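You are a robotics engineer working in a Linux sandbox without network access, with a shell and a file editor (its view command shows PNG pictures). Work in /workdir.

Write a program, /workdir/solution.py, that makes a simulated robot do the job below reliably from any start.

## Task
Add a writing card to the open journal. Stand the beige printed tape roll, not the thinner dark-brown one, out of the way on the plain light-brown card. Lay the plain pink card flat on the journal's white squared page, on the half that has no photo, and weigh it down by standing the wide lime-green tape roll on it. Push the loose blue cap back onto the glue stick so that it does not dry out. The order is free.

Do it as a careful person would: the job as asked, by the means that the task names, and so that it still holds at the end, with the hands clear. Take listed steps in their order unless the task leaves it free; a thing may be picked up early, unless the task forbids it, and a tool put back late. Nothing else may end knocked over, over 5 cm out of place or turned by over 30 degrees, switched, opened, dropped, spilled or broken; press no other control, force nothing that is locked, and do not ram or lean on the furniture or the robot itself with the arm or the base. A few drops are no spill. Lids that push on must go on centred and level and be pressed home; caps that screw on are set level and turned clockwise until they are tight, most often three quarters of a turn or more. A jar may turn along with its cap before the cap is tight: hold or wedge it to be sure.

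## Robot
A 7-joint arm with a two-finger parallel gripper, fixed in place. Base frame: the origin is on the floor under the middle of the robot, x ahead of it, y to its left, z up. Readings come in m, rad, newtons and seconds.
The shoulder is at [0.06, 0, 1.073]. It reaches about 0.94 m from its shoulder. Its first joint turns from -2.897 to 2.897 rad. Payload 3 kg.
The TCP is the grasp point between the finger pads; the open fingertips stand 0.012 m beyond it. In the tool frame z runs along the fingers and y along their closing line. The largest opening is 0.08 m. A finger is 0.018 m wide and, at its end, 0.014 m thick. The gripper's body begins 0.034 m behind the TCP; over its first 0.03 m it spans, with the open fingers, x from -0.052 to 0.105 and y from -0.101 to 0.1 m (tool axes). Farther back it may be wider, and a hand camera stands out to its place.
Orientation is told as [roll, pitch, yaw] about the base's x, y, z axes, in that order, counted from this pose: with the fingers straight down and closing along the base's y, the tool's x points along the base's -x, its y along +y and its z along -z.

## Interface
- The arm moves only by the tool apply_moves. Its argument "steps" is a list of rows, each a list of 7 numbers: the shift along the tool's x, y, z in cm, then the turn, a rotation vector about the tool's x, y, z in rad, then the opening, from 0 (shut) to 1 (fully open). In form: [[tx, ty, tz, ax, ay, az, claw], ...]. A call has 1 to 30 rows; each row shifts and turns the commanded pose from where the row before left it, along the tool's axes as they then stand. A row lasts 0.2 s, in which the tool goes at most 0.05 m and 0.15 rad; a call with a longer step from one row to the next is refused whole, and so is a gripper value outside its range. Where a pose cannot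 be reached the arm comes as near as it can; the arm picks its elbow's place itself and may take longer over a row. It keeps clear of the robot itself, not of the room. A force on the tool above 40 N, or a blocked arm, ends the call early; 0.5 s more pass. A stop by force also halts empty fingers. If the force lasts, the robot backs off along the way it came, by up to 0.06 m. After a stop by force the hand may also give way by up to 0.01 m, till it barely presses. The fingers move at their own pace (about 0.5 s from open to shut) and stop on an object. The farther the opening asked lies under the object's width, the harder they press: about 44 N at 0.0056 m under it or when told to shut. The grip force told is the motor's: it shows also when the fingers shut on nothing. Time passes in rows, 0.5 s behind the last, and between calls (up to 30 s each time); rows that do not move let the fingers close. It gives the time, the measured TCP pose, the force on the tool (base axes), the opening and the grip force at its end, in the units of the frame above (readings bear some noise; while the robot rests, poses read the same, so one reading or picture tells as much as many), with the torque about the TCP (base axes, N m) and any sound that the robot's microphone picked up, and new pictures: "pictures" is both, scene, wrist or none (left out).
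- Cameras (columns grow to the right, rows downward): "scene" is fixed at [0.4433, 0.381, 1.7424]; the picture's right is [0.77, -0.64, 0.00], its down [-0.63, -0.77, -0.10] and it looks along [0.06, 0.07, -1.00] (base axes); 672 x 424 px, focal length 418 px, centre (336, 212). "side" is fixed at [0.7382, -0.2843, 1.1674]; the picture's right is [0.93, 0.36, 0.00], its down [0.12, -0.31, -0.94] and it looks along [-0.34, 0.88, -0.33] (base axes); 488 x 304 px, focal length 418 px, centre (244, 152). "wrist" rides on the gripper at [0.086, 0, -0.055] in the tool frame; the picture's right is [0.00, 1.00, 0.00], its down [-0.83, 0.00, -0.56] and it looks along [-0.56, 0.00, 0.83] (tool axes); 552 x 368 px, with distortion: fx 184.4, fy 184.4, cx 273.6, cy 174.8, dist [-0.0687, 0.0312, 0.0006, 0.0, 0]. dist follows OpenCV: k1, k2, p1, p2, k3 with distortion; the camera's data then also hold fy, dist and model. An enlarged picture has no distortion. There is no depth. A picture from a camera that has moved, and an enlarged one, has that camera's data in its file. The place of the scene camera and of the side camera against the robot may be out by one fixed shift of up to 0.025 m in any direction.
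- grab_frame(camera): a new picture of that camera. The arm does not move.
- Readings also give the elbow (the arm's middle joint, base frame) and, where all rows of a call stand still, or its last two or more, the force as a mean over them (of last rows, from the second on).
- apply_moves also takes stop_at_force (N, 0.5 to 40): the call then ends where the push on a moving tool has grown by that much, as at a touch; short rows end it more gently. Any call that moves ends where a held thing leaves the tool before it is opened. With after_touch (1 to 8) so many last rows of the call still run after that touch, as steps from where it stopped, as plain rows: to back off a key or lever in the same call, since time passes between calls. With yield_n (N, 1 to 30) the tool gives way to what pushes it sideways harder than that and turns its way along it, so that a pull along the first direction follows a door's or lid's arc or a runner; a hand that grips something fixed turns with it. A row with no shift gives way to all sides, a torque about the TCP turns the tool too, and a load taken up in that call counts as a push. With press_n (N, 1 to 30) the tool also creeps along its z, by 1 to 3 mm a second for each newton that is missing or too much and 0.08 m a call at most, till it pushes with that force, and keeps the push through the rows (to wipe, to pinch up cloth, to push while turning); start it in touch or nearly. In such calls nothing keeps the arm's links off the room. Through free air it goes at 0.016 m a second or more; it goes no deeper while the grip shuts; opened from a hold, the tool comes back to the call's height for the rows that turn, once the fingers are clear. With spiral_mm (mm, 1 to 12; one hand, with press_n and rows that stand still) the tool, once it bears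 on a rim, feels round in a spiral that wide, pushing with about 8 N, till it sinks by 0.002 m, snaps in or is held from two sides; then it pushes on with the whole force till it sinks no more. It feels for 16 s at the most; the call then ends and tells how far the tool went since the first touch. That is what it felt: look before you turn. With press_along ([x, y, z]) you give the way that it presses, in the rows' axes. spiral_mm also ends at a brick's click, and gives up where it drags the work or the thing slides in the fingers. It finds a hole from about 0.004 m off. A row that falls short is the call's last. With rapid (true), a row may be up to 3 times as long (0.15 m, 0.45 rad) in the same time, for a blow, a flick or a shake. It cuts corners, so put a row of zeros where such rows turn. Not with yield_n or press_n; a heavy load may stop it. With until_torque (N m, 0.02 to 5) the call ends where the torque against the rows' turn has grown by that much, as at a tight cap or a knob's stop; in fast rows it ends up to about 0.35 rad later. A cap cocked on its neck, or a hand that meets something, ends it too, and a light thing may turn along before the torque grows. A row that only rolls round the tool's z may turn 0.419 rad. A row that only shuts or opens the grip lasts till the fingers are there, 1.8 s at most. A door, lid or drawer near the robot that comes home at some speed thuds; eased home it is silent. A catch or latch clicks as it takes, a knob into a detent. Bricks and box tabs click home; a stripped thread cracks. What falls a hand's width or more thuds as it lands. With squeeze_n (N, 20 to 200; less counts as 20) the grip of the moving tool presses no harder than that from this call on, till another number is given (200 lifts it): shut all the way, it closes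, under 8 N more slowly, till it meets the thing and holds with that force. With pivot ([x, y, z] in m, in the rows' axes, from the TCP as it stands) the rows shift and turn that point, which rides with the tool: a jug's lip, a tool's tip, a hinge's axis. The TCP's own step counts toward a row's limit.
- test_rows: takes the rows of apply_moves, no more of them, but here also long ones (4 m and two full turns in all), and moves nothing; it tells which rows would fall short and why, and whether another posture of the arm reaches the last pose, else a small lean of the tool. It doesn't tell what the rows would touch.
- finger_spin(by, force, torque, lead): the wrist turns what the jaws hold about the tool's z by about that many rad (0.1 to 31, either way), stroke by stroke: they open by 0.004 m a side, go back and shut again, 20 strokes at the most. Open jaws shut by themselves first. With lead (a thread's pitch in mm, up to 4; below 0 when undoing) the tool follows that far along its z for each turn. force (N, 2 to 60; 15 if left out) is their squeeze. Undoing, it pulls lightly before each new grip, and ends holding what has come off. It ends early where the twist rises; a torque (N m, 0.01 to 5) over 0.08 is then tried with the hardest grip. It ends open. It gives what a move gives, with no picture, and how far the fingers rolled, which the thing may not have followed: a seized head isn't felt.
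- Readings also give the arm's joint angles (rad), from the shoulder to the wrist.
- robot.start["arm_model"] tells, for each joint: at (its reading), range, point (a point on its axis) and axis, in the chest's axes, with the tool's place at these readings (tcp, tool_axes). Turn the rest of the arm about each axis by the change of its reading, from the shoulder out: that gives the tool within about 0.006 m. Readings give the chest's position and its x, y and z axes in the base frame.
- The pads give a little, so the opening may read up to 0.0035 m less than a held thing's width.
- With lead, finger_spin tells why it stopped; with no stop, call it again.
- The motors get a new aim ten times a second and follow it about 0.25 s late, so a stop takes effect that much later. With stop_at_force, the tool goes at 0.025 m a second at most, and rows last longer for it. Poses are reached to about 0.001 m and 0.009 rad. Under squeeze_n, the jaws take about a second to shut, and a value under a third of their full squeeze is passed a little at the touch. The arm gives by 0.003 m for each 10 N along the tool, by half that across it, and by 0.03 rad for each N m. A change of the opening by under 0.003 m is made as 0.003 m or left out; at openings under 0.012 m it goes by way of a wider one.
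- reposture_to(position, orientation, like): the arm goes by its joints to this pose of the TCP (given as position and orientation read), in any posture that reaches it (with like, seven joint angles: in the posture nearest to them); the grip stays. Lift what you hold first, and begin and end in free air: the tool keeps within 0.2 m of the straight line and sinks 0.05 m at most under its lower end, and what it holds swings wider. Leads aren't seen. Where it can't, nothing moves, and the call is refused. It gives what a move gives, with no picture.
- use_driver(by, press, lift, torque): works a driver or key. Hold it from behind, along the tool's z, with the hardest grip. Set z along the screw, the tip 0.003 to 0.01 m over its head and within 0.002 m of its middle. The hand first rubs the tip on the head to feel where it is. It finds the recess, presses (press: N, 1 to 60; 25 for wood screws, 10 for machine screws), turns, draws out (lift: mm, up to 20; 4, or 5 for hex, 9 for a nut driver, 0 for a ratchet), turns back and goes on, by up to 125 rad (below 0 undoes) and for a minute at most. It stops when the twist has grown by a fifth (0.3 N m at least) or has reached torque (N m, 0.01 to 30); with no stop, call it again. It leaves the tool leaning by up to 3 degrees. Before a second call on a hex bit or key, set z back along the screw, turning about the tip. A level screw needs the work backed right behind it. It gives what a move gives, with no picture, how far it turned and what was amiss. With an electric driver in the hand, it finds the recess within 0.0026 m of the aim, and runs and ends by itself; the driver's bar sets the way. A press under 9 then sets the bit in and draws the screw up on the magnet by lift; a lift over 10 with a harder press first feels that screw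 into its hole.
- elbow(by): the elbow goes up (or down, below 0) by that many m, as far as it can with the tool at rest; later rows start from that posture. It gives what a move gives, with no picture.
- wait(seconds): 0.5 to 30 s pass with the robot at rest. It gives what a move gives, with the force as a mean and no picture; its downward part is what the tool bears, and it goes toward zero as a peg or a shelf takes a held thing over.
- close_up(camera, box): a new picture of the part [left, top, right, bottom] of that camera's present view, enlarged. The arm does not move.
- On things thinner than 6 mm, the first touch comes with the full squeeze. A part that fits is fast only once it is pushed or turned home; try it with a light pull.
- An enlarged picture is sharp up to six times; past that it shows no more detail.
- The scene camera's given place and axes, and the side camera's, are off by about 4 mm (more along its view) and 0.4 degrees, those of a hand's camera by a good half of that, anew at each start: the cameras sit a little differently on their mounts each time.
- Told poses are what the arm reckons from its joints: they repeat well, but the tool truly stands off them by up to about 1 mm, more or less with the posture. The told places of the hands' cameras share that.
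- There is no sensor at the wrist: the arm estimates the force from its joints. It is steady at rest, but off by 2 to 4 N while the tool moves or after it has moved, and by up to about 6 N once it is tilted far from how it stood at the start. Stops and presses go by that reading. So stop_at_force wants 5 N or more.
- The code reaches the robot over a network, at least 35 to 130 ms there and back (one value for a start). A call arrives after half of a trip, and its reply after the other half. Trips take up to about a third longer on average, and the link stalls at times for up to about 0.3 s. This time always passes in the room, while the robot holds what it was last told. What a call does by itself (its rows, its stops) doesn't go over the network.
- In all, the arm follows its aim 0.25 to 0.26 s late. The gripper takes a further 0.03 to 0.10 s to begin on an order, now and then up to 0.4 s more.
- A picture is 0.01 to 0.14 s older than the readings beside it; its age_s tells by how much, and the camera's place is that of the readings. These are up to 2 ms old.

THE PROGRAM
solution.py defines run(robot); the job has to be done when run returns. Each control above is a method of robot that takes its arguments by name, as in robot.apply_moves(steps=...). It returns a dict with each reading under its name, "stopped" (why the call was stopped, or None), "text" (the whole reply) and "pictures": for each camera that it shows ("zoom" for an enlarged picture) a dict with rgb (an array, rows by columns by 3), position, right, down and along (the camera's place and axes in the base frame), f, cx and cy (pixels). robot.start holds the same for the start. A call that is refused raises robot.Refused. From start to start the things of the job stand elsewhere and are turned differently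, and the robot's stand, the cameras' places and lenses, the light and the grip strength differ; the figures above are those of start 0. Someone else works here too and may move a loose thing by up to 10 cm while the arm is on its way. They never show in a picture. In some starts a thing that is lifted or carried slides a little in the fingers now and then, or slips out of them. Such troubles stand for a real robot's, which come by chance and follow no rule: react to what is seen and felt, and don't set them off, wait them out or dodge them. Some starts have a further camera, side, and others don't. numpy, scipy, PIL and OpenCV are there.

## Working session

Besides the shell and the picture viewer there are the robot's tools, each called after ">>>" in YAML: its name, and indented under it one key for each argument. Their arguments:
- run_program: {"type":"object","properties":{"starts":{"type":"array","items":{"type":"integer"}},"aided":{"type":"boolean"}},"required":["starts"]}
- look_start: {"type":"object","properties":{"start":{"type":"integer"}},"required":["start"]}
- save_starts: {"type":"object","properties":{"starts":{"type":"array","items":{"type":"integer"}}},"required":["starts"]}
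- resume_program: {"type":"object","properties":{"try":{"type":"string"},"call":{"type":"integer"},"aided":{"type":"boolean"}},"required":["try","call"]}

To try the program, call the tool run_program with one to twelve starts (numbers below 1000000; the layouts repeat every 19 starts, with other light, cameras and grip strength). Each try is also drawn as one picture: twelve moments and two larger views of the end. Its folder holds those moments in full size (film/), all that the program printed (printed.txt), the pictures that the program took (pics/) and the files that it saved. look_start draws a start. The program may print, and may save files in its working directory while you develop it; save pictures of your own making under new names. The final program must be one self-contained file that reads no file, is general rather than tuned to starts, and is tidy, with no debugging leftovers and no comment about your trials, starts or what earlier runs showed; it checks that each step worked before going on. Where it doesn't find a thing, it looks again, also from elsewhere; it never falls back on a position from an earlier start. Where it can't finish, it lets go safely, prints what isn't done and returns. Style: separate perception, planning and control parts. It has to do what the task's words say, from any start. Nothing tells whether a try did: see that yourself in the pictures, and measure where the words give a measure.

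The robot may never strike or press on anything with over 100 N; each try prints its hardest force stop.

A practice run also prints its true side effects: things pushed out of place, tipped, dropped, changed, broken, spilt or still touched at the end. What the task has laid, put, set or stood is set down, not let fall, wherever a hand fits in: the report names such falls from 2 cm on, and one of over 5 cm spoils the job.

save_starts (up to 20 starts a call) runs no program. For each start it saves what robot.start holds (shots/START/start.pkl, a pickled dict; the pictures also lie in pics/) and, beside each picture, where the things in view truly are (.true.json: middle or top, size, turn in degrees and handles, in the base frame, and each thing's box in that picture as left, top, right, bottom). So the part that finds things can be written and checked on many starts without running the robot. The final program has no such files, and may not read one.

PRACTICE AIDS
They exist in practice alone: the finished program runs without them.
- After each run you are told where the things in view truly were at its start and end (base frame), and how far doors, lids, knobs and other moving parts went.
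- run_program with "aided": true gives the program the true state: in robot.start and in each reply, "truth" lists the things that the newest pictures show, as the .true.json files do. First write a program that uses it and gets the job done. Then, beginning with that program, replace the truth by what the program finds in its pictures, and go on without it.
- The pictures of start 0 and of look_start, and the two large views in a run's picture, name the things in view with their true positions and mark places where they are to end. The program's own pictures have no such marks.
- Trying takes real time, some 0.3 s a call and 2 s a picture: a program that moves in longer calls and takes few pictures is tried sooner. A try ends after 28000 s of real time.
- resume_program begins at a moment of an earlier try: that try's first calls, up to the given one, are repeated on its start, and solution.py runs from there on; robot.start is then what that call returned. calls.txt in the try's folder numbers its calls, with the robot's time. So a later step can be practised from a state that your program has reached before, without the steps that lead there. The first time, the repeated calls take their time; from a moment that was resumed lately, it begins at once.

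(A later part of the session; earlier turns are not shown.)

```bash
cd /workdir; cat src/30_control.py src/40_observer.py; grep -n "#1[4-7][0-9] " -A1 runs/039_start318/log.txt | cut -c1-200
```

```text
# ---------------------------------------------------------------- control

class Arm:
    """Turns poses into robot calls, and notices when one goes wrong."""

    def __init__(self, robot):
        self.robot, self.reading = robot, robot.start
        self.model = ArmModel(robot.start)
        self.opening = MAX_OPENING      # as asked
        self.holding = False

    @property
    def pose(self):
        return Pose(np.array(self.reading["position"], float),
                    Rotation.from_euler("xyz", self.reading["orientation"]).as_matrix() @ FINGERS_DOWN)

    @property
    def width(self):
        return self.reading["grip_width"]

    def call(self, control, **arguments):
        try:
            reply = getattr(self.robot, control)(**arguments)
        except self.robot.Refused as refusal:
            raise Setback(f"the robot refused {control}: {refusal}") from None
        if "position" in reply:
            self.reading = reply
        return reply

    def rows(self, poses, step, turn_step):
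        rows, last = [], self.pose
        for pose in poses:
            shift, spin = pose.position - last.position, turn_between(last.axes, pose.axes)
            count = math.ceil(max(np.linalg.norm(shift) / step, np.linalg.norm(spin) / turn_step, 1))
            for i in range(count):
                axes = last.axes @ turn(spin * i / count)
                rows.append([*map(float, 100 * shift @ axes / count), *map(float, spin / count),
                             self.opening / MAX_OPENING])
            last = pose
        return rows

    def send(self, rows, **options):
        """Run rows; returns why they were stopped, if they were."""
        for first in range(0, len(rows), 30):
            stopped = self.call("apply_moves", steps=rows[first:first + 30], **options)["stopped"]
            if stopped and "left the tool" in stopped:
                self.holding = False
                raise Setback("it slipped out of the fingers")
            if stopped:
                return stopped
        return None

    def go(self, *poses, step=0.04, turn_step=0.13):
        """Move through free air along these poses; what the first go leaves of the way, a second makes up."""
        for route, slack in ((poses, 0.003), (poses[-1:], 0.008)):
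            stopped = self.send(self.rows(route, step, turn_step))
            if stopped:
                raise Setback(f"the arm was stopped: {stopped}")
            if np.linalg.norm(self.pose.position - poses[-1].position) < slack:
                return
        raise Setback("the arm fell short of its aim")

    def shift(self, vector, step=0.04):
        self.go(Pose(self.pose.position + vector, self.pose.axes), step=step)

    def travel(self, goal, floor):
        """Go to a pose: up, over at a height that keeps the whole hand above the floor, and down."""
        start, boxes = self.pose, hand_boxes(MAX_OPENING)
        if gap(start.position, goal.position) > 0.012 or np.linalg.norm(turn_between(start.axes, goal.axes)) > 0.12:
            height = floor + max(depth_below(pose.axes, boxes) for pose in (start, *self.model.arc(start, goal)))
        else:
            height = max(start.position[2], goal.position[2])
        first, last = (raised(pose, max(0, height - pose.position[2])) for pose in (start, goal))
        if first.position[2] > start.position[2] + 0.005:
            self.go(first)
        self.go(*self.model.arc(first, last))
        if last.position[2] > goal.position[2]:
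            self.go(goal)

    def feel(self, goal, step=0.004):
        """Move gently to a pose; tells whether a touch ended the move. A stop counts once it recurs."""
        before = None
        for _ in range(5):
            if not self.send(self.rows([goal], step, 0.05), stop_at_force=6 if step > 0.001 else 5):
                return False
            if before is not None and np.linalg.norm(self.pose.position - before) < 0.0015:
                break
            before, step = self.pose.position, min(step, 0.001)
        return True

    def ease(self, goal):
        """Creep to a pose, so slowly that a touch on the way stays light enough for paper."""
        return self.feel(goal, step=0.0004)

    def approach(self, goal):
        """Move gently to a pose that should be free."""
        if self.feel(goal) and np.linalg.norm(self.pose.position - goal.position) > 0.003:
            raise Setback("something is in the hand's way")

    def rest(self, rows=1, **options):
        return self.send([[0, 0, 0, 0, 0, 0, self.opening / MAX_OPENING]] * rows, **options)

    def open(self, opening, rows=2):
        shares = np.linspace(min(self.width, opening), opening, rows + 1)[1:] / MAX_OPENING
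        self.opening, self.holding = opening, False
        self.send([[0, 0, 0, 0, 0, 0, float(share)] for share in shares])

    def shut(self, squeeze):
        self.opening = 0.0
        self.rest(3, squeeze_n=squeeze)
        self.holding = True

    def press_home(self):
        """Press what the hand holds straight down, ever harder, then take the load off."""
        down = -self.pose.axes[2]
        for force in (15, 30):
            self.rest(8, press_n=force, press_along=down.tolist())
        if not self.send([[*map(float, 0.04 * down), 0, 0, 0, 0]] * 3):
            self.rest(6, press_n=3, press_along=down.tolist())

    def rub(self, goal, depth):
        """From a light touch, bear down and move to a pose at the same height; then lift off.

        The load comes on only while the fingers move, since a start under load jolts them."""
        start = self.pose
        shift, spin = (goal.position - start.position) * [1, 1, 0], turn_between(start.axes, goal.axes)
        count = int(np.clip(max(np.linalg.norm(shift) / 0.003, 2 + np.linalg.norm(spin) / 0.045), 4, 28))
        poses = [Pose(start.position + shift * i / count - min(i / 3, 1) * depth * UP,
                      start.axes @ turn(spin * max(i - 2, 0) / (count - 2))) for i in range(1, count + 1)]
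        self.send(self.rows([*poses, poses[-1], raised(poses[-1], 0.015)], 0.02, 0.1))

    def reposture(self, pose, joints):
        orientation = Rotation.from_matrix(pose.axes @ FINGERS_DOWN).as_euler("xyz")
        reply = self.call("reposture_to", position=pose.position.tolist(), orientation=orientation.tolist(),
                          like=joints.tolist())
        if reply["stopped"]:
            raise Setback(f"the arm was stopped: {reply['stopped']}")

    def picture(self, camera, box=None):
        if box is None:
            return self.call("grab_frame", camera=camera)["pictures"][camera]
        return self.call("close_up", camera=camera, box=box)["pictures"]["zoom"]
# ---------------------------------------------------------------- looking about

Look = namedtuple("Look", "size height sure")   # a thing's radius and middle height; the score that confirms it
LOOKS = {"pink card": Look(0.064, 0, 0.2), "brown card": Look(0.064, 0, 0.2), "page": Look(0.13, 0, 0.25),
         "beige roll": Look(0.03, 0.012, 0.25), "lime roll": Look(0.035, 0.016, 0.25), "cap": Look(0.02, 0.014, 0.4),
         "glue stick": Look(0.04, 0.04, 0.3), "capped stick": Look(0.045, 0.046, 0.3)}
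HEADROOM = 0.11                         # over the desk, the hand travels above all that stands within reach
REACH = 0.93
LOOKOUTS = [(offset, 0.68) for offset in (0.0, -0.4, -0.8, -1.2, 0.4, 0.8, 1.2)] \
    + [(offset, 0.45) for offset in (1.1, 0.55, 0.0, -0.55, -1.1)]      # bearing from the journal's, and radius


class Observer:
    """Points the cameras at things, and remembers where each was last seen."""

    def __init__(self, arm):
        self.arm, self.model = arm, arm.model
        self.pictures = arm.robot.start["pictures"]
        self.lens, self.lens_pose = View(self.pictures["wrist"]), arm.pose
        self.camera_error = np.zeros(3)         # of the wrist camera's told place, in the tool's axes
        self.desk = DESK_HEIGHT
        self.edge = find_desk_edge(View(self.pictures["scene"]), self.desk)
        self.places = {}

    def on_desk(self, points):
        return ((points - self.edge.point) @ self.edge.inward > -0.04) \
            & (np.linalg.norm((points - self.model.shoulder)[..., :2], axis=-1) < REACH)

    def ground(self, point):
        """The point below this one on the desk, or on the journal."""
        page = self.places.get("page")
        local = page and ((point - page.position) @ turn(page.yaw * UP))[:2]
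        on_journal = page and np.all((local > JOURNAL[0]) & (local < JOURNAL[1]))
        return at_height(point, self.desk + (PAGE_HEIGHT if on_journal else 0))

    def hover(self, pose):
        self.arm.travel(pose, self.desk + HEADROOM)

    def wrist_view(self, target=None, radius=0.0, held=None):
        """A picture from the hand, enlarged round a target if one is given."""
        pose, box, size = self.arm.pose, None, np.array([self.lens.width, self.lens.height])
        if target is not None:
            local = (ball(target, radius) - pose.position) @ pose.axes
            pixels = np.clip(self.lens.project(self.lens_pose.position + local @ self.lens_pose.axes.T), 0, size)
            extent = size * max(np.max(np.ptp(pixels, axis=0) / size), 1 / 6)
            if extent[0] < 0.9 * size[0]:
                corner = np.clip((pixels.min(0) + pixels.max(0) - extent) / 2, 0, size - extent)
                box = [int(value) for value in (*corner, *(corner + extent))]
        return View(self.arm.picture("wrist", box), pose.axes @ self.camera_error,
                    hand_blockers(pose, self.arm.width, held))

    def recognise(self, view, name, near, radius, expected=None):
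        """The thing's exact place in a close view, or None. Where it is expected, its outline alone will do."""
        fits = []
        if expected:
            sighting, share = refine(view, name, expected)
            if share > 0.7:
                return sighting
            fits.append((share if share > 0.5 else 0, sighting))
        ground = at_height(near, self.desk) if name == "page" else self.ground(near)
        for rough in find_shape(view, SHAPES[name], ground, radius, self.on_desk):
            away = heading(bearing(rough.position - view.origin))
            for shift in (0.0, -0.005, 0.005):
                if rough.score > LOOKS[name].sure and all(share < 0.7 for share, _ in fits):
                    fits.append(refine(view, name, rough._replace(position=rough.position + shift * away))[::-1])
        share, sighting = max(fits, key=lambda fit: fit[0], default=(0, None))
        return sighting if share > 0.3 else None

    def glance(self, name, near=None, radius=0.02, held=None):
        """Look for a thing near a place, by default its last one, without moving; None if it is not there."""
        expected = self.places[name] if near is None else None
        near = expected.position if expected else near
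        view = self.wrist_view(near + LOOKS[name].height * UP, LOOKS[name].size + radius + 0.015, held)
        sighting = self.recognise(view, name, near, radius, expected)
        if sighting:
            self.places[name] = sighting
        return sighting

    def behind_stick(self, point, twist):
        """Whether the glue stick hides a point from the hand above it, twisted like this."""
        stick = self.places.get("glue stick")
        if stick is None:
            return False
        beyond, aside, _ = (point - stick.position) @ turn((self.model.azimuth(point) + twist) * UP)
        return bool(0 < beyond < 0.07 and abs(aside) < 0.03)

    def inspect(self, name, guess):
        """Go and look for a thing from above a place, and follow it if it lies off to one side."""
        for _ in range(3):
            twist = 0.0 if name.endswith("stick") else min((0.0, 1.5, -1.5), key=lambda t: self.behind_stick(guess, t))
            back = LOOKS[name].height * heading(self.model.azimuth(guess) + twist)      # so that its flank shows
            pose = self.model.viewpoint(at_height(guess - back, self.desk), 0.15, twist)
            if pose is None:
                return None
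            self.hover(pose)
            sighting = self.glance(name, guess, 0.035) or self.glance(name, guess, 0.13)
            if sighting is None or gap(sighting.position, guess) < 0.03:
                return sighting
            guess = sighting.position
        return None

    def wide_views(self, name):
        """Pictures of the whole desk: from the fixed cameras, then from the hand at one lookout after another."""
        fixed = [camera for camera in ("scene", "side") if camera in self.pictures]
        if name.endswith("stick"):
            fixed.reverse()
        if name not in self.places:
            yield from (View(self.pictures[camera]) for camera in fixed)
        yield from (View(self.arm.picture(camera)) for camera in fixed)
        page = self.places.get("page")
        middle = self.model.azimuth(page.position) if page else bearing(self.edge.inward)
        for offset, radius in LOOKOUTS:
            target = at_height(self.model.shoulder + (radius + 0.1) * heading(middle + offset), self.desk)
            if (target - self.edge.point) @ self.edge.inward > -0.1:
                self.hover(self.model.from_polar([radius, middle + offset, self.desk + 0.2, 0, 0, -0.1]))
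                yield self.wrist_view(target, 0.2)
                if radius == LOOKOUTS[0][1]:
                    yield View(self.arm.picture("scene"))

    def guesses(self, name):
        if name in self.places:
            yield self.places[name].position
        for view in self.wide_views(name):
            for sighting in find_shape(view, SHAPES[name], at_height(self.model.shoulder, self.desk), REACH,
                                       self.on_desk, 2):
                if sighting.score > 0.6 * LOOKS[name].sure:
                    yield sighting.position
        if name == "cap" and "glue stick" in self.places:
            stick = self.places["glue stick"].position
            yield stick + 0.03 * heading(self.model.azimuth(stick))

    def locate(self, name):
        """Look at a thing from close by; if it is not where it was, search the desk for it."""
        tried = []
        for guess in self.guesses(name):
            if all(gap(guess, other) > 0.025 for other in tried):
                tried.append(guess)
                sighting = self.inspect(name, guess)
                if sighting:
                    return sighting
        self.places.pop(name, None)
        raise Setback(f"the {name} is nowhere to be seen")

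    def cap_mouth(self):
        """The direction in which the open end of the cap points."""
        cap = self.places["cap"]
        if cap.lying:
            poses = [Pose(cap.position + 0.07 * UP, leaning(cap.yaw + flip, tilt))
                     for tilt in (0.0, 0.2, -0.2) for flip in (0, math.pi)]
            self.hover(next(filter(self.model.reaches, poses), poses[0]))
        view = self.wrist_view(cap.position + LOOKS["cap"].height * UP, 0.04)
        seen = self.recognise(view, "cap", cap.position, 0.02, cap)
        if seen is None or seen.lying != cap.lying:
            raise Setback("the cap has moved")
        return cap_frame(seen).axes[:, 2] * (1 if shows_bore(view, seen) else -1)

    def measure_edge(self, near):
        """Take a close look at the desk's edge beside a place."""
        inside = (near - self.edge.point) @ self.edge.inward
        for depth in (0.13, 0.17):
            pose = self.model.viewpoint(at_height(near + (depth - inside) * self.edge.inward, self.desk), 0.2)
            if pose is None:
                continue
            self.hover(pose)
            edge = self.edge._replace(point=at_height(self.edge.point, self.desk))
            edge, share = fit_desk_edge(self.wrist_view(), edge, near, 0.2)
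            if share > 0.35:
                self.edge = edge
                return
        raise Setback("the desk's edge is not to be made out")

    def clutter_map(self):
        """A function that rates points from 0, bare desk as the hand now sees it, to 1."""
        view = self.wrist_view()
        covered = view.clear * (1 - np.maximum(view.colour("desk"), cv2.dilate(view.colour("pink"), np.ones((5, 5)))))
        return lambda points: view.read(covered, view.project(points)) \
            * ((points - self.edge.point) @ self.edge.inward > 0.01)

    def calibrate_camera(self, name):
        """Find how far the wrist camera sits off its told place, from a card seen with the hand twisted three ways."""
        card = self.locate(name)
        equations, measured = [], []
        for twist in (-1.5, 0.05, 1.6):
            self.hover(Pose(card.position + 0.14 * UP, leaning(self.model.azimuth(card.position) + twist)))
            view = self.wrist_view(card.position, 0.1)
            seen = self.recognise(view, name, card.position, 0.02)
            if seen is None:
                raise Setback(f"the {name} has moved")
            measured.append(fit_card(view, seen, view.red, free_height=True)[0].position)
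            equations.append(np.hstack([np.eye(2), -self.arm.pose.axes[:2, :2]]))
        equations, targets = np.vstack(equations), np.array(measured)[:, :2].ravel()
        solution = np.linalg.lstsq(equations, targets, rcond=None)[0]
        if np.abs(equations @ solution - targets).max() > 0.001 or np.abs(solution[2:]).max() > 0.012:
            raise Setback(f"the {name} has moved")
        self.camera_error[:2] += solution[2:]
        self.desk = np.mean(measured, 0)[2]
        self.places[name] = card._replace(position=at_height(solution, self.desk))

    def correct_height(self, felt):
        """The desk was felt at this height; what the wrist camera made of it was off by the difference."""
        self.camera_error[2] -= felt - self.desk
        self.places = {name: s._replace(position=s.position + (felt - self.desk) * UP) for name, s in self.places.items()}
        self.edge = self.edge._replace(point=at_height(self.edge.point, felt))
        self.desk = felt
202:  #140 SEE glue stick [ 0.2444 -0.5621  0.7501] 109.0 score 0.88  err [ 0.4 -1.1]
203-locate cap
204:  #141 apply 7  t 212.0 [0.4329, -0.5506, 0.8994] F [-1.5, -0.7, -0.2] w 0.0799 q-0.5,0.3 
205:  #142 SEE cap [ 0.44   -0.5603  0.7501] 124.8 score 0.75  err [ 0.  -0.3]
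206-plan_move cap glue stick
--
209:  #143 apply 1  t 212.9 [0.4396, -0.5611, 0.8731] F [-0.6, -1.9, -1.0] w 0.061 q-0.4,0.4 
210:  #144 apply 2  t 213.9 [0.4404, -0.5601, 0.813] F [-0.8, -1.7, 0.3] w 0.055 q-0.4,0.4 
211:  #145 SEE cap [ 0.4396 -0.5605  0.7501] 124.8 score 0.75  err [-0.4 -0.5]
212:  #146 apply 11 {'stop_at_force': 6} t 216.8 [0.4393, -0.5599, 0.7699] F [-0.2, -1.4, -0.7] w 0.055 q-0.4,0.4 
213:  #147 SEE cap [ 0.4393 -0.5606  0.7501] 124.8 score 0.75  err [-0.7 -0.6]
214:  #148 apply 1 {'stop_at_force': 6} t 217.7 [0.4391, -0.561, 0.7699] F [-0.2, -0.5, -0.2] w 0.055 q-0.4,0.4 
215:  #149 apply 3 {'squeeze_n': 40} t 219.2 [0.4391, -0.561, 0.7698] F [-0.2, -0.5, -0.1] w 0.026 q-0.4,0.4 
216-carry cap
--
218:  #150 apply 7  t 221.2 [0.4403, -0.5609, 0.8699] F [0.4, -0.2, -1.1] w 0.026 q-0.4,0.4 
219-   TRUE glue cap [0.265, -0.599, 0.767] 41.0 91
220:  #151 apply 6  t 222.9 [0.2434, -0.5611, 0.8695] F [-0.7, 0.6, -0.7] w 0.0 q-0.6,0.4 stopped in row 6: the held thing left the tool; the commanded pose is now the measured one
221-PRINT Setback: it slipped out of the fingers
--
224:  #152 apply 2  t 224.3 [0.2435, -0.5613, 0.8696] F [-2.3, 1.1, -0.3] w 0.04 q-0.6,0.4 
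225:  #153 apply 2  t 225.2 [0.2432, -0.5614, 0.9028] F [-0.8, -0.6, 0.0] w 0.04 q-0.6,0.3 
226-cap_stick
--
228:  #154 apply 2  t 226.4 [0.2323, -0.5234, 0.8994] F [-0.6, 0.3, -0.2] w 0.04 q-0.6,0.3 
229:  #155 SEE glue stick [ 0.2442 -0.5622  0.7501] 108.3 score 0.51  err [ 0.2 -1.2]
230-locate cap
231:  #156 apply 7  t 228.6 [0.4311, -0.5497, 0.8999] F [0.9, -0.6, -0.4] w 0.04 q-0.5,0.3 
232:  #157 SEE cap None r 0.035 []
233:  #158 SEE cap None r 0.13 []
234:  #160 apply 15  t 232.6 [0.2517, -0.5987, 0.8998] F [-0.5, 0.7, 0.2] w 0.04 q-0.3,0.2 
235:  #161 SEE cap [ 0.2695 -0.5957  0.7501] -126.3 score 0.60 LYING err [ 0.5 -0.7]
236:  #163 apply 21  t 238.8 [0.2702, -0.5956, 0.8731] F [-1.6, -0.6, 0.0] w 0.04 q-0.7,0.6 
237:  #164 apply 2  t 239.9 [0.2697, -0.596, 0.8432] F [0.2, 0.2, 4.3] w 0.04 q-0.7,0.6 stopped in row 2: the force on the tool passed its limit at 41 N (the readings are from after the st
238-PRINT Setback: the arm was stopped: stopped in row 2: the force on the tool passed its limit at 41 N (the readings are from after the stop); the commanded pose is now the measured one
--
240:  #165 apply 2  t 241.0 [0.2685, -0.5959, 0.8433] F [-0.2, -0.7, 4.4] w 0.0501 q-0.7,0.6 
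241:  #166 apply 3  t 242.3 [0.2692, -0.5958, 0.9017] F [1.5, 0.2, -0.8] w 0.05 q-0.7,0.5 
242:  #167 apply 3  t 243.5 [0.2691, -0.5958, 1.0002] F [0.5, -1.8, 1.1] w 0.05 q-0.8,0.4 
243:  #168 repos 0  t 245.6 [0.2421, -0.519, 1.0304] F [-1.3, 0.7, 0.3] w 0.05 q-0.1,-0.0 
244-cap_stick
--
246:  #169 apply 1  t 246.5 [0.232, -0.5234, 1.0303] F [-1.8, -0.4, -0.2] w 0.05 q-0.1,0.0 
247:  #170 apply 4  t 247.9 [0.2307, -0.5243, 0.8996] F [-1.2, -0.7, -1.2] w 0.05 q-0.1,0.0 
248:  #171 SEE glue stick [ 0.2444 -0.562   0.7501] 108.8 score 0.55  err [ 0.4 -1. ]
249-locate cap
250:  #172 apply 13  t 251.2 [0.2558, -0.6004, 0.8998] F [-1.0, 0.0, 0.6] w 0.05 q0.2,-0.1 
251:  #173 SEE cap [ 0.2698 -0.5954  0.7501] -126.6 score 0.63 LYING err [ 0.8 -0.4]
252:  #175 apply 21  t 257.2 [0.2703, -0.5957, 0.8719] F [-1.6, -0.9, -1.1] w 0.05 q-0.3,0.2 
253:  #176 apply 2  t 258.2 [0.2704, -0.5955, 0.8431] F [-2.3, -1.5, 1.2] w 0.05 q-0.2,0.2 stopped in row 2: the force on the tool passed its limit at 47 N (the readings are from after the st
254-PRINT Setback: the arm was stopped: stopped in row 2: the force on the tool passed its limit at 47 N (the readings are from after the stop); the commanded pose is now the measured one
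--
256:  #177 apply 2  t 259.5 [0.2705, -0.5955, 0.8432] F [-2.1, -1.9, 1.8] w 0.0601 q-0.2,0.2 
257:  #178 apply 3  t 260.7 [0.2704, -0.5946, 0.9021] F [-1.9, -0.9, -0.8] w 0.0601 q-0.3,0.2 
258-cap_stick
--
260:  #179 apply 9  t 263.1 [0.2316, -0.5247, 0.9004] F [-0.1, -2.6, 0.0] w 0.0601 q-0.2,0.1 
261-  #180 SEE glue stick [ 0.2444 -0.5619  0.7501] 111.2 score 0.58  err [ 0.4 -0.9]
```

```bash
cd /workdir; grep -n "passed its limit\|refused" runs/039_start316/log.txt runs/039_start311/log.txt | cut -c1-260; echo; grep -n -B22 -A12 "passed its limit" runs/039_start311/log.txt | cut -c1-200
```

```text
runs/039_start316/log.txt:113:  #79 apply 21  t 122.3 [0.3748, 0.3669, 0.7642] F [-0.5, -1.5, 0.0] w 0.06 q0.2,0.1 stopped in row 21: the force on the tool passed its limit at 52 N (the readings are from after the s
runs/039_start316/log.txt:141:PRINT Setback: the robot refused reposture_to: it found no way there; nothing moved
runs/039_start316/log.txt:166:  #121 apply 19 {'stop_at_force': 5} t 187.2 [0.4171, 0.2642, 0.7638] F [-0.2, -0.5, 1.2] w 0.0399 q0.3,0.3 stopped in row 6: the force on the tool passed its limit at 42 N (the readings are from after the st
runs/039_start311/log.txt:138:  #96 apply 19 {'stop_at_force': 5} t 148.4 [0.3183, -0.5134, 0.7631] F [-0.6, -0.5, 2.8] w 0.04 q-0.5,0.3 stopped in row 6: the force on the tool passed its limit at 40 N (the readings are from after the st

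116-  -> (np.float64(0.19983650251916968), 0.06835367906782593)
117-slide_card
118-locate pink card
119-  #78 apply 2  t 116.8 [0.3419, -0.5454, 0.899] F [-1.4, -1.8, 1.0] w 0.0801 q-0.3,0.2 
120-  #79 SEE pink card [ 0.342  -0.5452  0.7494] 51.1 score 1.00  err [-0.  -0.2]
121-  slide 3 [ 0.342  -0.5452  0.7494  0.8923] [ 0.3142 -0.5126  0.7494  0.6471] [ 3.14 -0.17  0.04  6.  ] 1.2
122-  #81 apply 11  t 121.1 [0.3451, -0.5475, 0.8759] F [0.7, -0.4, 0.5] w 0.04 q-0.4,0.5 
123-  #82 apply 2  t 122.1 [0.3439, -0.5486, 0.7964] F [0.0, -1.3, 0.8] w 0.04 q-0.4,0.6 
124-  #83 SEE pink card [ 0.3418 -0.5452  0.7494] 51.2 score 1.00  err [-0.2 -0.2]
125-  #84 apply 8 {'stop_at_force': 6} t 124.5 [0.3439, -0.5479, 0.7685] F [-0.9, -0.2, 1.5] w 0.04 q-0.3,0.6 
126-  #85 apply 30 {'stop_at_force': 5} t 129.4 [0.344, -0.5482, 0.7629] F [-0.7, -1.1, 1.3] w 0.04 q-0.3,0.6 stopped in row 21: the force on the tool changed by as much as was asked; the commanded po
127-  #86 apply 18 {'stop_at_force': 5} t 131.1 [0.344, -0.5482, 0.763] F [0.2, -1.1, 1.0] w 0.04 q-0.3,0.6 stopped in row 6: the force on the tool changed by as much as was asked; the commanded pose 
128-   TRUE pink jour [0.316, -0.511, 0.75] -52.0 0
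129-  #87 apply 17  t 135.1 [0.3144, -0.5118, 0.7748] F [-1.3, -0.2, -1.9] w 0.04 q-0.4,0.7 
130-  #88 apply 7  t 137.1 [0.3136, -0.5115, 0.9038] F [-0.2, -0.9, 0.0] w 0.04 q-0.5,0.5 
131-  #89 SEE pink card [ 0.316  -0.5118  0.7494] 38.5 score 0.00  err [ 0.  -0.8]
132-  slide 2 [ 0.316  -0.5118  0.7494  0.6716] [ 0.2864 -0.48    0.7494  0.4147] [3.14 0.17 0.04 6.  ] 0.6
133-  #91 apply 4  t 139.3 [0.318, -0.5149, 0.8738] F [0.2, -1.4, 0.0] w 0.04 q-0.7,0.2 
134-  #92 apply 2  t 140.3 [0.3189, -0.5144, 0.7972] F [-0.6, -0.3, 0.5] w 0.04 q-0.5,0.3 
135-  #93 SEE pink card [ 0.3153 -0.5116  0.7494] 38.6 score 0.00  err [-0.7 -0.6]
136-  #94 apply 8 {'stop_at_force': 6} t 142.7 [0.3182, -0.5142, 0.7678] F [-1.0, -1.5, 0.1] w 0.04 q-0.5,0.3 
137-  #95 apply 30 {'stop_at_force': 5} t 146.8 [0.3188, -0.5134, 0.7631] F [-0.2, -1.4, 0.8] w 0.04 q-0.5,0.3 stopped in row 17: the force on the tool changed by as much as was asked; the commanded p
138:  #96 apply 19 {'stop_at_force': 5} t 148.4 [0.3183, -0.5134, 0.7631] F [-0.6, -0.5, 2.8] w 0.04 q-0.5,0.3 stopped in row 6: the force on the tool passed its limit at 40 N (the readings are from a
139-   TRUE pink jour [0.289, -0.48, 0.75] -64.0 0
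140-  #97 apply 17  t 152.4 [0.2876, -0.4798, 0.7743] F [0.1, -1.4, -0.9] w 0.04 q-0.6,0.4 
141-  #98 apply 7  t 154.4 [0.2873, -0.4796, 0.9044] F [0.1, -1.3, -1.1] w 0.04 q-0.9,0.1 
142-  #99 SEE pink card [ 0.2889 -0.4807  0.7494] 26.1 score 0.00  err [-0.1 -0.7]
143-  slide 2 [ 0.2889 -0.4807  0.7494  0.4548] [ 0.2539 -0.4807  0.7494  0.2359] [ 4.71  0.17  0.06 12.  ] 0.4
144-  #101 apply 16  t 158.8 [0.2922, -0.481, 0.8736] F [-0.4, -0.2, -0.6] w 0.0601 q-0.4,0.3 
145-  #102 apply 2  t 159.8 [0.2926, -0.4804, 0.7964] F [-0.1, -1.0, -0.7] w 0.0601 q-0.2,0.5 
146-  #103 SEE pink card [ 0.2886 -0.4805  0.7494] 26.0 score 0.00  err [-0.4 -0.5]
147-  #104 apply 8 {'stop_at_force': 6} t 162.2 [0.293, -0.4808, 0.769] F [0.8, -0.6, 1.0] w 0.0601 q-0.2,0.5 
148-  #105 apply 30 {'stop_at_force': 5} t 166.6 [0.2928, -0.4804, 0.7632] F [-0.2, -1.0, 0.4] w 0.0601 q-0.1,0.5 stopped in row 19: the force on the tool changed by as much as was asked; the commande
149-  #106 apply 19 {'stop_at_force': 5} t 168.3 [0.2927, -0.4804, 0.7632] F [-0.1, -1.5, 0.4] w 0.0601 q-0.1,0.5 stopped in row 5: the force on the tool changed by as much as was asked; the commanded
150-   TRUE pink jour [0.256, -0.48, 0.75] -77.0 0
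```

```bash
cd /workdir; grep -n -B25 -A25 "passed its limit" runs/039_start316/log.txt | cut -c1-220; cat dev/tail.py
```

```text
88-  #61 SEE brown card [0.2577 0.4465 0.7502] 174.5 score 1.00  err [-0.3 -0.5]
89-locate pink card
90-  #62 apply 3  t 96.2 [0.3515, 0.416, 0.9] F [-0.2, 0.4, 0.3] w 0.08 q0.3,-0.1 
91-  #63 SEE pink card [0.3514 0.4157 0.7502] 88.9 score 1.00  err [-0.6 -1.3]
92-locate page
93-  #64 apply 8  t 98.6 [0.4107, 0.6788, 0.9014] F [0.4, -1.1, 0.7] w 0.08 q0.3,-0.3 
94-  #65 SEE page [0.4196 0.6979 0.7502] 91.8 score 0.68  err [-1.4 -1.1]
95-locate glue stick
96-  #66 apply 12  t 101.9 [0.4984, 0.3318, 0.8984] F [-0.3, 0.2, 0.0] w 0.08 q0.2,-0.1 
97-  #67 SEE glue stick [0.5298 0.3562 0.7502] -142.3 score 0.95  err [-0.2 -0.8]
98-measure_edge
99-  #68 apply 4  t 103.6 [0.4197, 0.38, 0.9495] F [1.1, 0.6, 0.7] w 0.08 q0.3,-0.0 
100-  -> (np.float64(0.25145863165213556), 89.66755625488778)
101-slide_card
102-locate pink card
103-  #70 apply 3  t 105.3 [0.3513, 0.4159, 0.9006] F [0.1, 0.0, 0.4] w 0.08 q0.3,-0.1 
104-  #71 SEE pink card [0.3518 0.4164 0.7502] 88.9 score 1.00  err [-0.2 -0.6]
105-  slide 3 [0.3518 0.4164 0.7502 1.5515] [0.3746 0.3659 0.7502 1.556 ] [ 4.71 -0.17  0.06 12.  ] 0.5
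106-  #73 apply 10  t 108.7 [0.351, 0.4191, 0.8751] F [-0.3, -0.3, 0.7] w 0.06 q0.3,0.1 
107-  #74 apply 2  t 109.7 [0.3501, 0.42, 0.7988] F [0.2, -1.2, 0.1] w 0.06 q0.2,0.1 
108-  #75 SEE pink card [0.3512 0.4161 0.7502] 89.0 score 1.00  err [-0.8 -0.9]
109-  #76 apply 8 {'stop_at_force': 6} t 112.1 [0.3508, 0.4193, 0.7686] F [0.2, -0.1, 0.1] w 0.06 q0.2,0.1 
110-  #77 apply 30 {'stop_at_force': 5} t 115.8 [0.351, 0.42, 0.7642] F [0.2, -0.6, 0.9] w 0.06 q0.2,0.1 stopped in row 15: the force on the tool changed by as much as was asked; the commanded pose now lie
111-  #78 apply 19 {'stop_at_force': 5} t 117.5 [0.3511, 0.4199, 0.7642] F [-0.4, -0.5, 1.6] w 0.06 q0.2,0.1 stopped in row 5: the force on the tool changed by as much as was asked; the commanded pose now lies
112-   TRUE pink jour [0.375, 0.368, 0.75] 179.0 0
113:  #79 apply 21  t 122.3 [0.3748, 0.3669, 0.7642] F [-0.5, -1.5, 0.0] w 0.06 q0.2,0.1 stopped in row 21: the force on the tool passed its limit at 52 N (the readings are from after the s
114-  #80 apply 8  t 124.5 [0.3747, 0.3671, 0.9045] F [-0.3, 0.2, -1.1] w 0.06 q0.2,0.1 
115-  #81 SEE pink card [0.3745 0.3674 0.7502] 89.2 score 0.00  err [-0.5 -0.6]
116-  slide 2 [0.3745 0.3674 0.7502 1.5561] [0.3973 0.3162 0.7502 1.5606] [ 4.71 -0.17  0.06 12.  ] 0.2
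117-  #83 apply 1  t 125.8 [0.3731, 0.3709, 0.9044] F [0.1, -0.6, 0.5] w 0.06 q0.2,0.1 
118-  #84 apply 3  t 127.2 [0.3729, 0.3707, 0.7975] F [0.1, 0.9, -0.3] w 0.06 q0.2,0.1 
119-  #85 SEE pink card [0.375  0.3674 0.7502] 89.3 score 0.00  err [ 0.  -0.6]
120-  #86 apply 8 {'stop_at_force': 6} t 129.6 [0.3732, 0.3706, 0.7687] F [0.0, -0.1, 0.7] w 0.06 q0.2,0.1 
121-  #87 apply 30 {'stop_at_force': 5} t 133.8 [0.3735, 0.3707, 0.764] F [-0.3, -0.9, 1.1] w 0.06 q0.2,0.1 stopped in row 18: the force on the tool changed by as much as was asked; the commanded pose now lie
122-  #88 apply 19 {'stop_at_force': 5} t 135.6 [0.3735, 0.3707, 0.764] F [-0.6, -0.8, 0.4] w 0.06 q0.2,0.1 stopped in row 6: the force on the tool changed by as much as was asked; the commanded pose now lies
123-   TRUE pink jour [0.399, 0.317, 0.75] 180.0 0
124-  #89 apply 21  t 140.4 [0.3974, 0.3156, 0.7751] F [-0.7, -1.4, -0.4] w 0.06 q0.2,0.1 
125-  #90 apply 7  t 142.4 [0.3977, 0.3157, 0.9049] F [0.3, -0.2, -1.1] w 0.06 q0.2,0.1 
126-  #91 SEE pink card [0.3983 0.3158 0.7502] 89.5 score 0.00  err [-0.7 -1.2]
127-  slide 1 [0.3983 0.3158 0.7502 1.5613] [0.4201 0.265  0.7502 1.565 ] [ 4.71 -0.17  0.06 12.  ] 0.0
128-  #93 apply 1  t 143.5 [0.3967, 0.3186, 0.9042] F [0.0, -1.1, -0.4] w 0.06 q0.2,0.1 
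129-  #94 apply 3  t 144.8 [0.3972, 0.3184, 0.7978] F [0.1, -1.6, 1.1] w 0.06 q0.2,0.1 
130-  #95 SEE pink card [0.3983 0.3164 0.7502] 89.4 score 0.00  err [-0.7 -0.6]
131-  #96 apply 8 {'stop_at_force': 6} t 147.2 [0.3972, 0.3199, 0.769] F [0.1, 0.0, 0.7] w 0.06 q0.2,0.1 
132-  #97 apply 30 {'stop_at_force': 5} t 151.3 [0.3973, 0.3201, 0.764] F [0.2, -1.4, 0.4] w 0.06 q0.2,0.1 stopped in row 18: the force on the tool changed by as much as was asked; the commanded pose now lie
133-  #98 apply 19 {'stop_at_force': 5} t 153.1 [0.3974, 0.3191, 0.7641] F [0.0, -0.9, -0.3] w 0.06 q0.2,0.1 stopped in row 6: the force on the tool changed by as much as was asked; the commanded pose now lies
134-   TRUE pink jour [0.422, 0.266, 0.75] 180.0 0
135-  #99 apply 21  t 157.9 [0.4202, 0.2661, 0.7756] F [-0.2, -0.5, -1.0] w 0.06 q0.2,0.1 
136-  #100 apply 7  t 159.9 [0.4213, 0.2661, 0.9047] F [0.5, -0.5, 0.9] w 0.06 q0.2,0.1 
137-  #101 SEE pink card [0.4208 0.2648 0.7502] 89.3 score 0.84  err [-1.2 -1.2]
138-pinch_card
--
141-PRINT Setback: the robot refused reposture_to: it found no way there; nothing moved
142-recover
143-  #104 apply 2  t 164.4 [0.4195, 0.1771, 0.9704] F [0.0, 0.4, -0.1] w 0.0499 q0.1,0.0 
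144-locate pink card
145-  #105 apply 4  t 166.0 [0.4214, 0.2655, 0.9005] F [0.4, -1.0, 0.4] w 0.0499 q0.2,-0.0 
146-  #106 SEE pink card [0.4213 0.2647 0.7502] 89.7 score 0.88  err [-0.7 -1.3]
147-locate page
148-  #107 apply 14  t 169.6 [0.4075, 0.6772, 0.899] F [0.2, -0.6, 1.0] w 0.0499 q0.3,-0.3 
149-  #108 SEE page [0.4197 0.7    0.7502] 91.7 score 0.68  err [-1.3  1. ]
150-locate glue stick
151-  #109 apply 12  t 172.9 [0.4968, 0.3314, 0.8996] F [0.6, 0.2, 0.6] w 0.0499 q0.2,-0.1 
152-  #110 SEE glue stick [0.5302 0.3562 0.7502] -142.5 score 0.94  err [ 0.2 -0.8]
153-measure_edge
154-  #111 apply 3  t 174.2 [0.481, 0.3793, 0.95] F [0.5, -0.4, -0.1] w 0.0499 q0.3,-0.1 
155-  -> (np.float64(0.25234806363868173), 89.63808583468642)
156-slide_card
157-locate pink card
158-  #113 apply 5  t 176.1 [0.4229, 0.2641, 0.901] F [0.3, -1.1, 0.9] w 0.0499 q0.2,-0.0 
159-  #114 SEE pink card [0.4209 0.2646 0.7502] 89.4 score 0.88  err [-1.1 -1.4]
160-  slide 1 [0.4209 0.2646 0.7502 1.5611] [0.4801 0.2653 0.7502 1.5645] [0.   0.17 0.04 6.  ] 0.0
161-  #116 apply 9  t 178.9 [0.4165, 0.265, 0.875] F [-0.2, -0.3, 0.5] w 0.04 q0.3,0.3 
162-  #117 apply 2  t 179.9 [0.4186, 0.2648, 0.7982] F [0.1, -0.9, 0.6] w 0.04 q0.3,0.4 
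163-  #118 SEE pink card [0.421  0.2642 0.7502] 89.5 score 0.88  err [-1.  -1.8]
164-  #119 apply 8 {'stop_at_force': 6} t 182.2 [0.4172, 0.2645, 0.7687] F [0.3, 0.0, 1.4] w 0.04 q0.3,0.3 
165-  #120 apply 30 {'stop_at_force': 5} t 185.4 [0.4171, 0.2638, 0.7639] F [-0.6, -0.5, 2.4] w 0.04 q0.3,0.3 stopped in row 13: the force on the tool changed by as much as was asked; the commanded pose now lie
166:  #121 apply 19 {'stop_at_force': 5} t 187.2 [0.4171, 0.2642, 0.7638] F [-0.2, -0.5, 1.2] w 0.0399 q0.3,0.3 stopped in row 6: the force on the tool passed its limit at 42 N (the readings are from after the st
167-   TRUE pink jour [0.484, 0.268, 0.75] 180.0 0
168-  #122 apply 23  t 192.4 [0.4801, 0.2647, 0.7759] F [0.5, 0.0, 0.4] w 0.04 q0.2,0.3 
169-  #123 apply 7  t 194.4 [0.4803, 0.2654, 0.9051] F [0.1, -0.8, 0.0] w 0.04 q0.2,0.3 
170-  #124 SEE pink card [0.4838 0.2664 0.7502] 89.7 score 0.00  err [-0.2 -1.6]
171-pinch_card
172-  #125 apply 11  t 197.6 [0.4831, 0.1778, 0.9705] F [-0.3, -0.4, -0.6] w 0.04 q0.2,0.0 
173-  #126 repos 0  t 200.4 [0.4838, 0.1779, 0.9706] F [-1.2, -0.2, 1.0] w 0.04 q-0.2,1.5 
174-  #127 apply 4  t 201.8 [0.4838, 0.1778, 0.8213] F [-0.6, -0.3, 1.1] w 0.04 q-0.1,1.6 
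175-  #128 SEE pink card [0.482  0.266  0.7502] 89.6 score 0.00  err [-2. -2.]
176-  #129 apply 4  t 203.4 [0.4827, 0.1774, 0.7506] F [-0.6, -0.7, 1.9] w 0.04 q-0.1,1.6 
177-  #130 apply 13 {'stop_at_force': 6} t 206.6 [0.4845, 0.2288, 0.7504] F [-0.6, -1.0, 1.5] w 0.04 q-0.1,1.7 
178-  #131 apply 3 {'squeeze_n': 40} t 208.0 [0.4845, 0.2289, 0.7504] F [-0.7, -1.3, 1.5] w 0.0004 q-0.1,1.7 
179-   TRUE pink jour [0.483, 0.266, 0.77] 180.0 0
180-  #132 apply 3  t 209.3 [0.4835, 0.2274, 0.7702] F [-1.2, -0.1, 0.9] w 0.0004 q-0.1,1.7 
181-   TRUE pink jour [0.483, 0.285, 0.819] 179.0 43
182-  #133 apply 7  t 211.3 [0.4837, 0.2566, 0.846] F [-1.0, -0.9, -0.3] w 0.0004 q-0.1,1.5 
183-  #134 SEE pink card None r 0.02 0.06
184-put_card_down
185-   TRUE pink jour [0.483, 0.286, 0.899] 180.0 43
186-  #135 apply 6  t 213.3 [0.4835, 0.2572, 0.9259] F [-0.2, -0.9, -0.3] w 0.0004 q-0.1,1.4 
187-   TRUE pink jour [0.421, 0.708, 0.901] -178.0 43
188-  #136 apply 15  t 216.9 [0.4221, 0.6798, 0.9276] F [-0.1, -1.4, -0.4] w 0.0004 q0.1,1.2 
189-  #137 SEE page [0.419  0.699  0.7502] 92.0 score 0.59  err [-2.  0.]
190-   TRUE pink jour [0.418, 0.708, 0.797] -178.0 43
191-  #138 apply 26 {'stop_at_force': 6} t 222.9 [0.4197, 0.6801, 0.8239] F [-0.8, -1.6, 1.1] w 0.0004 q0.2,1.4 


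# ======== dev harness (not part of the final program)
import json, pickle, time, traceback, builtins
TN={'beige roll':'vintage label tape roll','brown card':'kraft journalling card','pink card':'pink journalling card','page':'squared page lower half','lime roll':'wide lime tape roll','glue stick':'glue stick','capped stick':'glue stick','cap':'glue cap'}
LOG=open('log.txt','w'); TRUTH={}; VIEWS=[]
def L(*a): LOG.write(' '.join(str(x) for x in a)+'\n'); LOG.flush()
np.set_printoptions(precision=4,suppress=True,linewidth=200)
SB=[]; JOB=[]
def print(*a):
    L('PRINT',*a)
    if not str(a[0]).startswith('Setback'): builtins.print(*a)
    elif len(SB)<6: SB.append('#%d %s;'%(NC[0],str(a[1])[:45]))
_ji=Job.__init__
NOSIDE=True
def ji(self,robot):
    JOB.append(self); _ji(self,robot)
    if NOSIDE: self.eye.pictures={k:v for k,v in self.eye.pictures.items() if k!='side'}
Job.__init__=ji
_call=Arm.call; NC=[0]
def call(self,control,**kw):
    r=_call(self,control,**kw); NC[0]+=1
    for th in r.get('truth') or []:
        if th['name'] in TN.values():
            o=TRUTH.get(th['name']); c=th.get('centre',th.get('top'))
            if o and (np.linalg.norm(np.subtract(c,o.get('centre',o.get('top'))))>0.0025 or abs(th.get('tilt',0)-o.get('tilt',0))>1): L('   TRUE',th['name'][:9],c,th['yaw'],th.get('tilt'))
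            TRUTH[th['name']]=th
    if 'position' in r: L('  #%d'%NC[0],control[:5],len(kw.get('steps',[])),{k:v for k,v in kw.items() if k in('press_n','stop_at_force','squeeze_n')} or '','t',r['clock'],r['position'],'F',r['contact_force'],'w',r['grip_width'],'q%.1f,%.1f'%(r['joint angles'][2],r['joint angles'][4]),(r['stopped'] or '')[:100])
    else: VIEWS.append(dict(call=NC[0],pic=list(r['pictures'].values())[0],pose=tuple(self.pose),width=self.width,truth=dict(TRUTH)))
    return r
Arm.call=call
_rec=Observer.recognise
def recognise(self,view,name,near,radius,expected=None):
    s=_rec(self,view,name,near,radius,expected); t=TRUTH.get(TN[name]); VIEWS[-1].update(name=name,near=near,radius=radius,error=self.camera_error.copy())
    if s is None:
        f=find_shape(view,SHAPES[name],self.ground(near),radius,self.on_desk); L('  #%d'%NC[0],'SEE',name,'None r',radius,f and round(f[0].score,2))
    else: L('  #%d'%NC[0],'SEE',name,s.position,round(math.degrees(s.yaw),1),'score %.2f'%s.score,'LYING' if s.lying else '','' if not t else 'err %s'%((s.position-t.get('centre',t.get('top')))[:2]*1000).round(1))
    return s
Observer.recognise=recognise
def traced(cls,n,show=None):
    f=getattr(cls,n)
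    def g(self,*a,**k):
        L(n,*[x for x in a if isinstance(x,str)]); r=f(self,*a,**k)
        if show: L('  ->',show(self,r))
        return r
    setattr(cls,n,g)
for n in 'take carry set_down slide_card pinch_card put_card_down cap_stick recover'.split(): traced(Job,n)
traced(Job,'plan_move',lambda s,r:[s.model.to_polar(p).round(2) for p in r]); traced(Job,'centre_cap',lambda s,r:r.position)
traced(Observer,'locate'); traced(Observer,'calibrate_camera',lambda s,r:(s.camera_error,s.desk)); traced(Observer,'correct_height',lambda s,r:(s.camera_error,s.desk))
traced(Observer,'measure_edge',lambda s,r:(s.edge.point@s.edge.inward,math.degrees(bearing(s.edge.inward))))
_fc=fit_held_cap
def fit_held_cap(view,frame):
    p,sh=_fc(view,frame)
    t=TRUTH.get('glue cap'); L('  held cap',(p-frame.position)@frame.axes*1000,'share %.2f'%sh,t and ('err',(p+0.014*UP-t['centre'])*1000,t['tilt']))
    return p,sh
_ps=plan_slide
def plan_slide(model,*a):
    t0=time.process_time(); s=_ps(model,*a); s and L('  slide',len(s),s[0].start,s[0].end,np.round(s[0].grip,2),round(time.process_time()-t0,1)); return s
_run=run
def run(robot):
    t0=time.time()
    try: _run(robot)
    except Exception: L(traceback.format_exc()); builtins.print(traceback.format_exc()[-600:])
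    P=JOB[0].eye.places
    try:
        R=turn(P['page'].yaw*UP); f=lambda a,b:((P[a].position-P[b].position)@R*1000)[:2].round(1)
        builtins.print('card',f('pink card','page'),round(math.degrees(wrap(P['pink card'].yaw-P['page'].yaw,math.pi))),'lime',f('lime roll','pink card'),'beige',f('beige roll','brown card'),'|',*SB)
    except KeyError: builtins.print(*SB)
    L('real',time.time()-t0,'cpu',time.process_time()); pickle.dump(VIEWS,open('views.pkl','wb'))
```

```bash
cd /workdir; grep -H "passed its limit" runs/03[3-9]*/log.txt | grep -v PRINT | grep -v start318 | sed 's/(the readings.*//' | cut -c1-230; ls -d runs/03[3-9]* | wc -l
```

```text
runs/039_start311/log.txt:  #96 apply 19 {'stop_at_force': 5} t 148.4 [0.3183, -0.5134, 0.7631] F [-0.6, -0.5, 2.8] w 0.04 q-0.5,0.3 stopped in row 6: the force on the tool passed its limit at 40 N 
runs/039_start316/log.txt:  #79 apply 21  t 122.3 [0.3748, 0.3669, 0.7642] F [-0.5, -1.5, 0.0] w 0.06 q0.2,0.1 stopped in row 21: the force on the tool passed its limit at 52 N 
runs/039_start316/log.txt:  #121 apply 19 {'stop_at_force': 5} t 187.2 [0.4171, 0.2642, 0.7638] F [-0.2, -0.5, 1.2] w 0.0399 q0.3,0.3 stopped in row 6: the force on the tool passed its limit at 42 N 
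41
```

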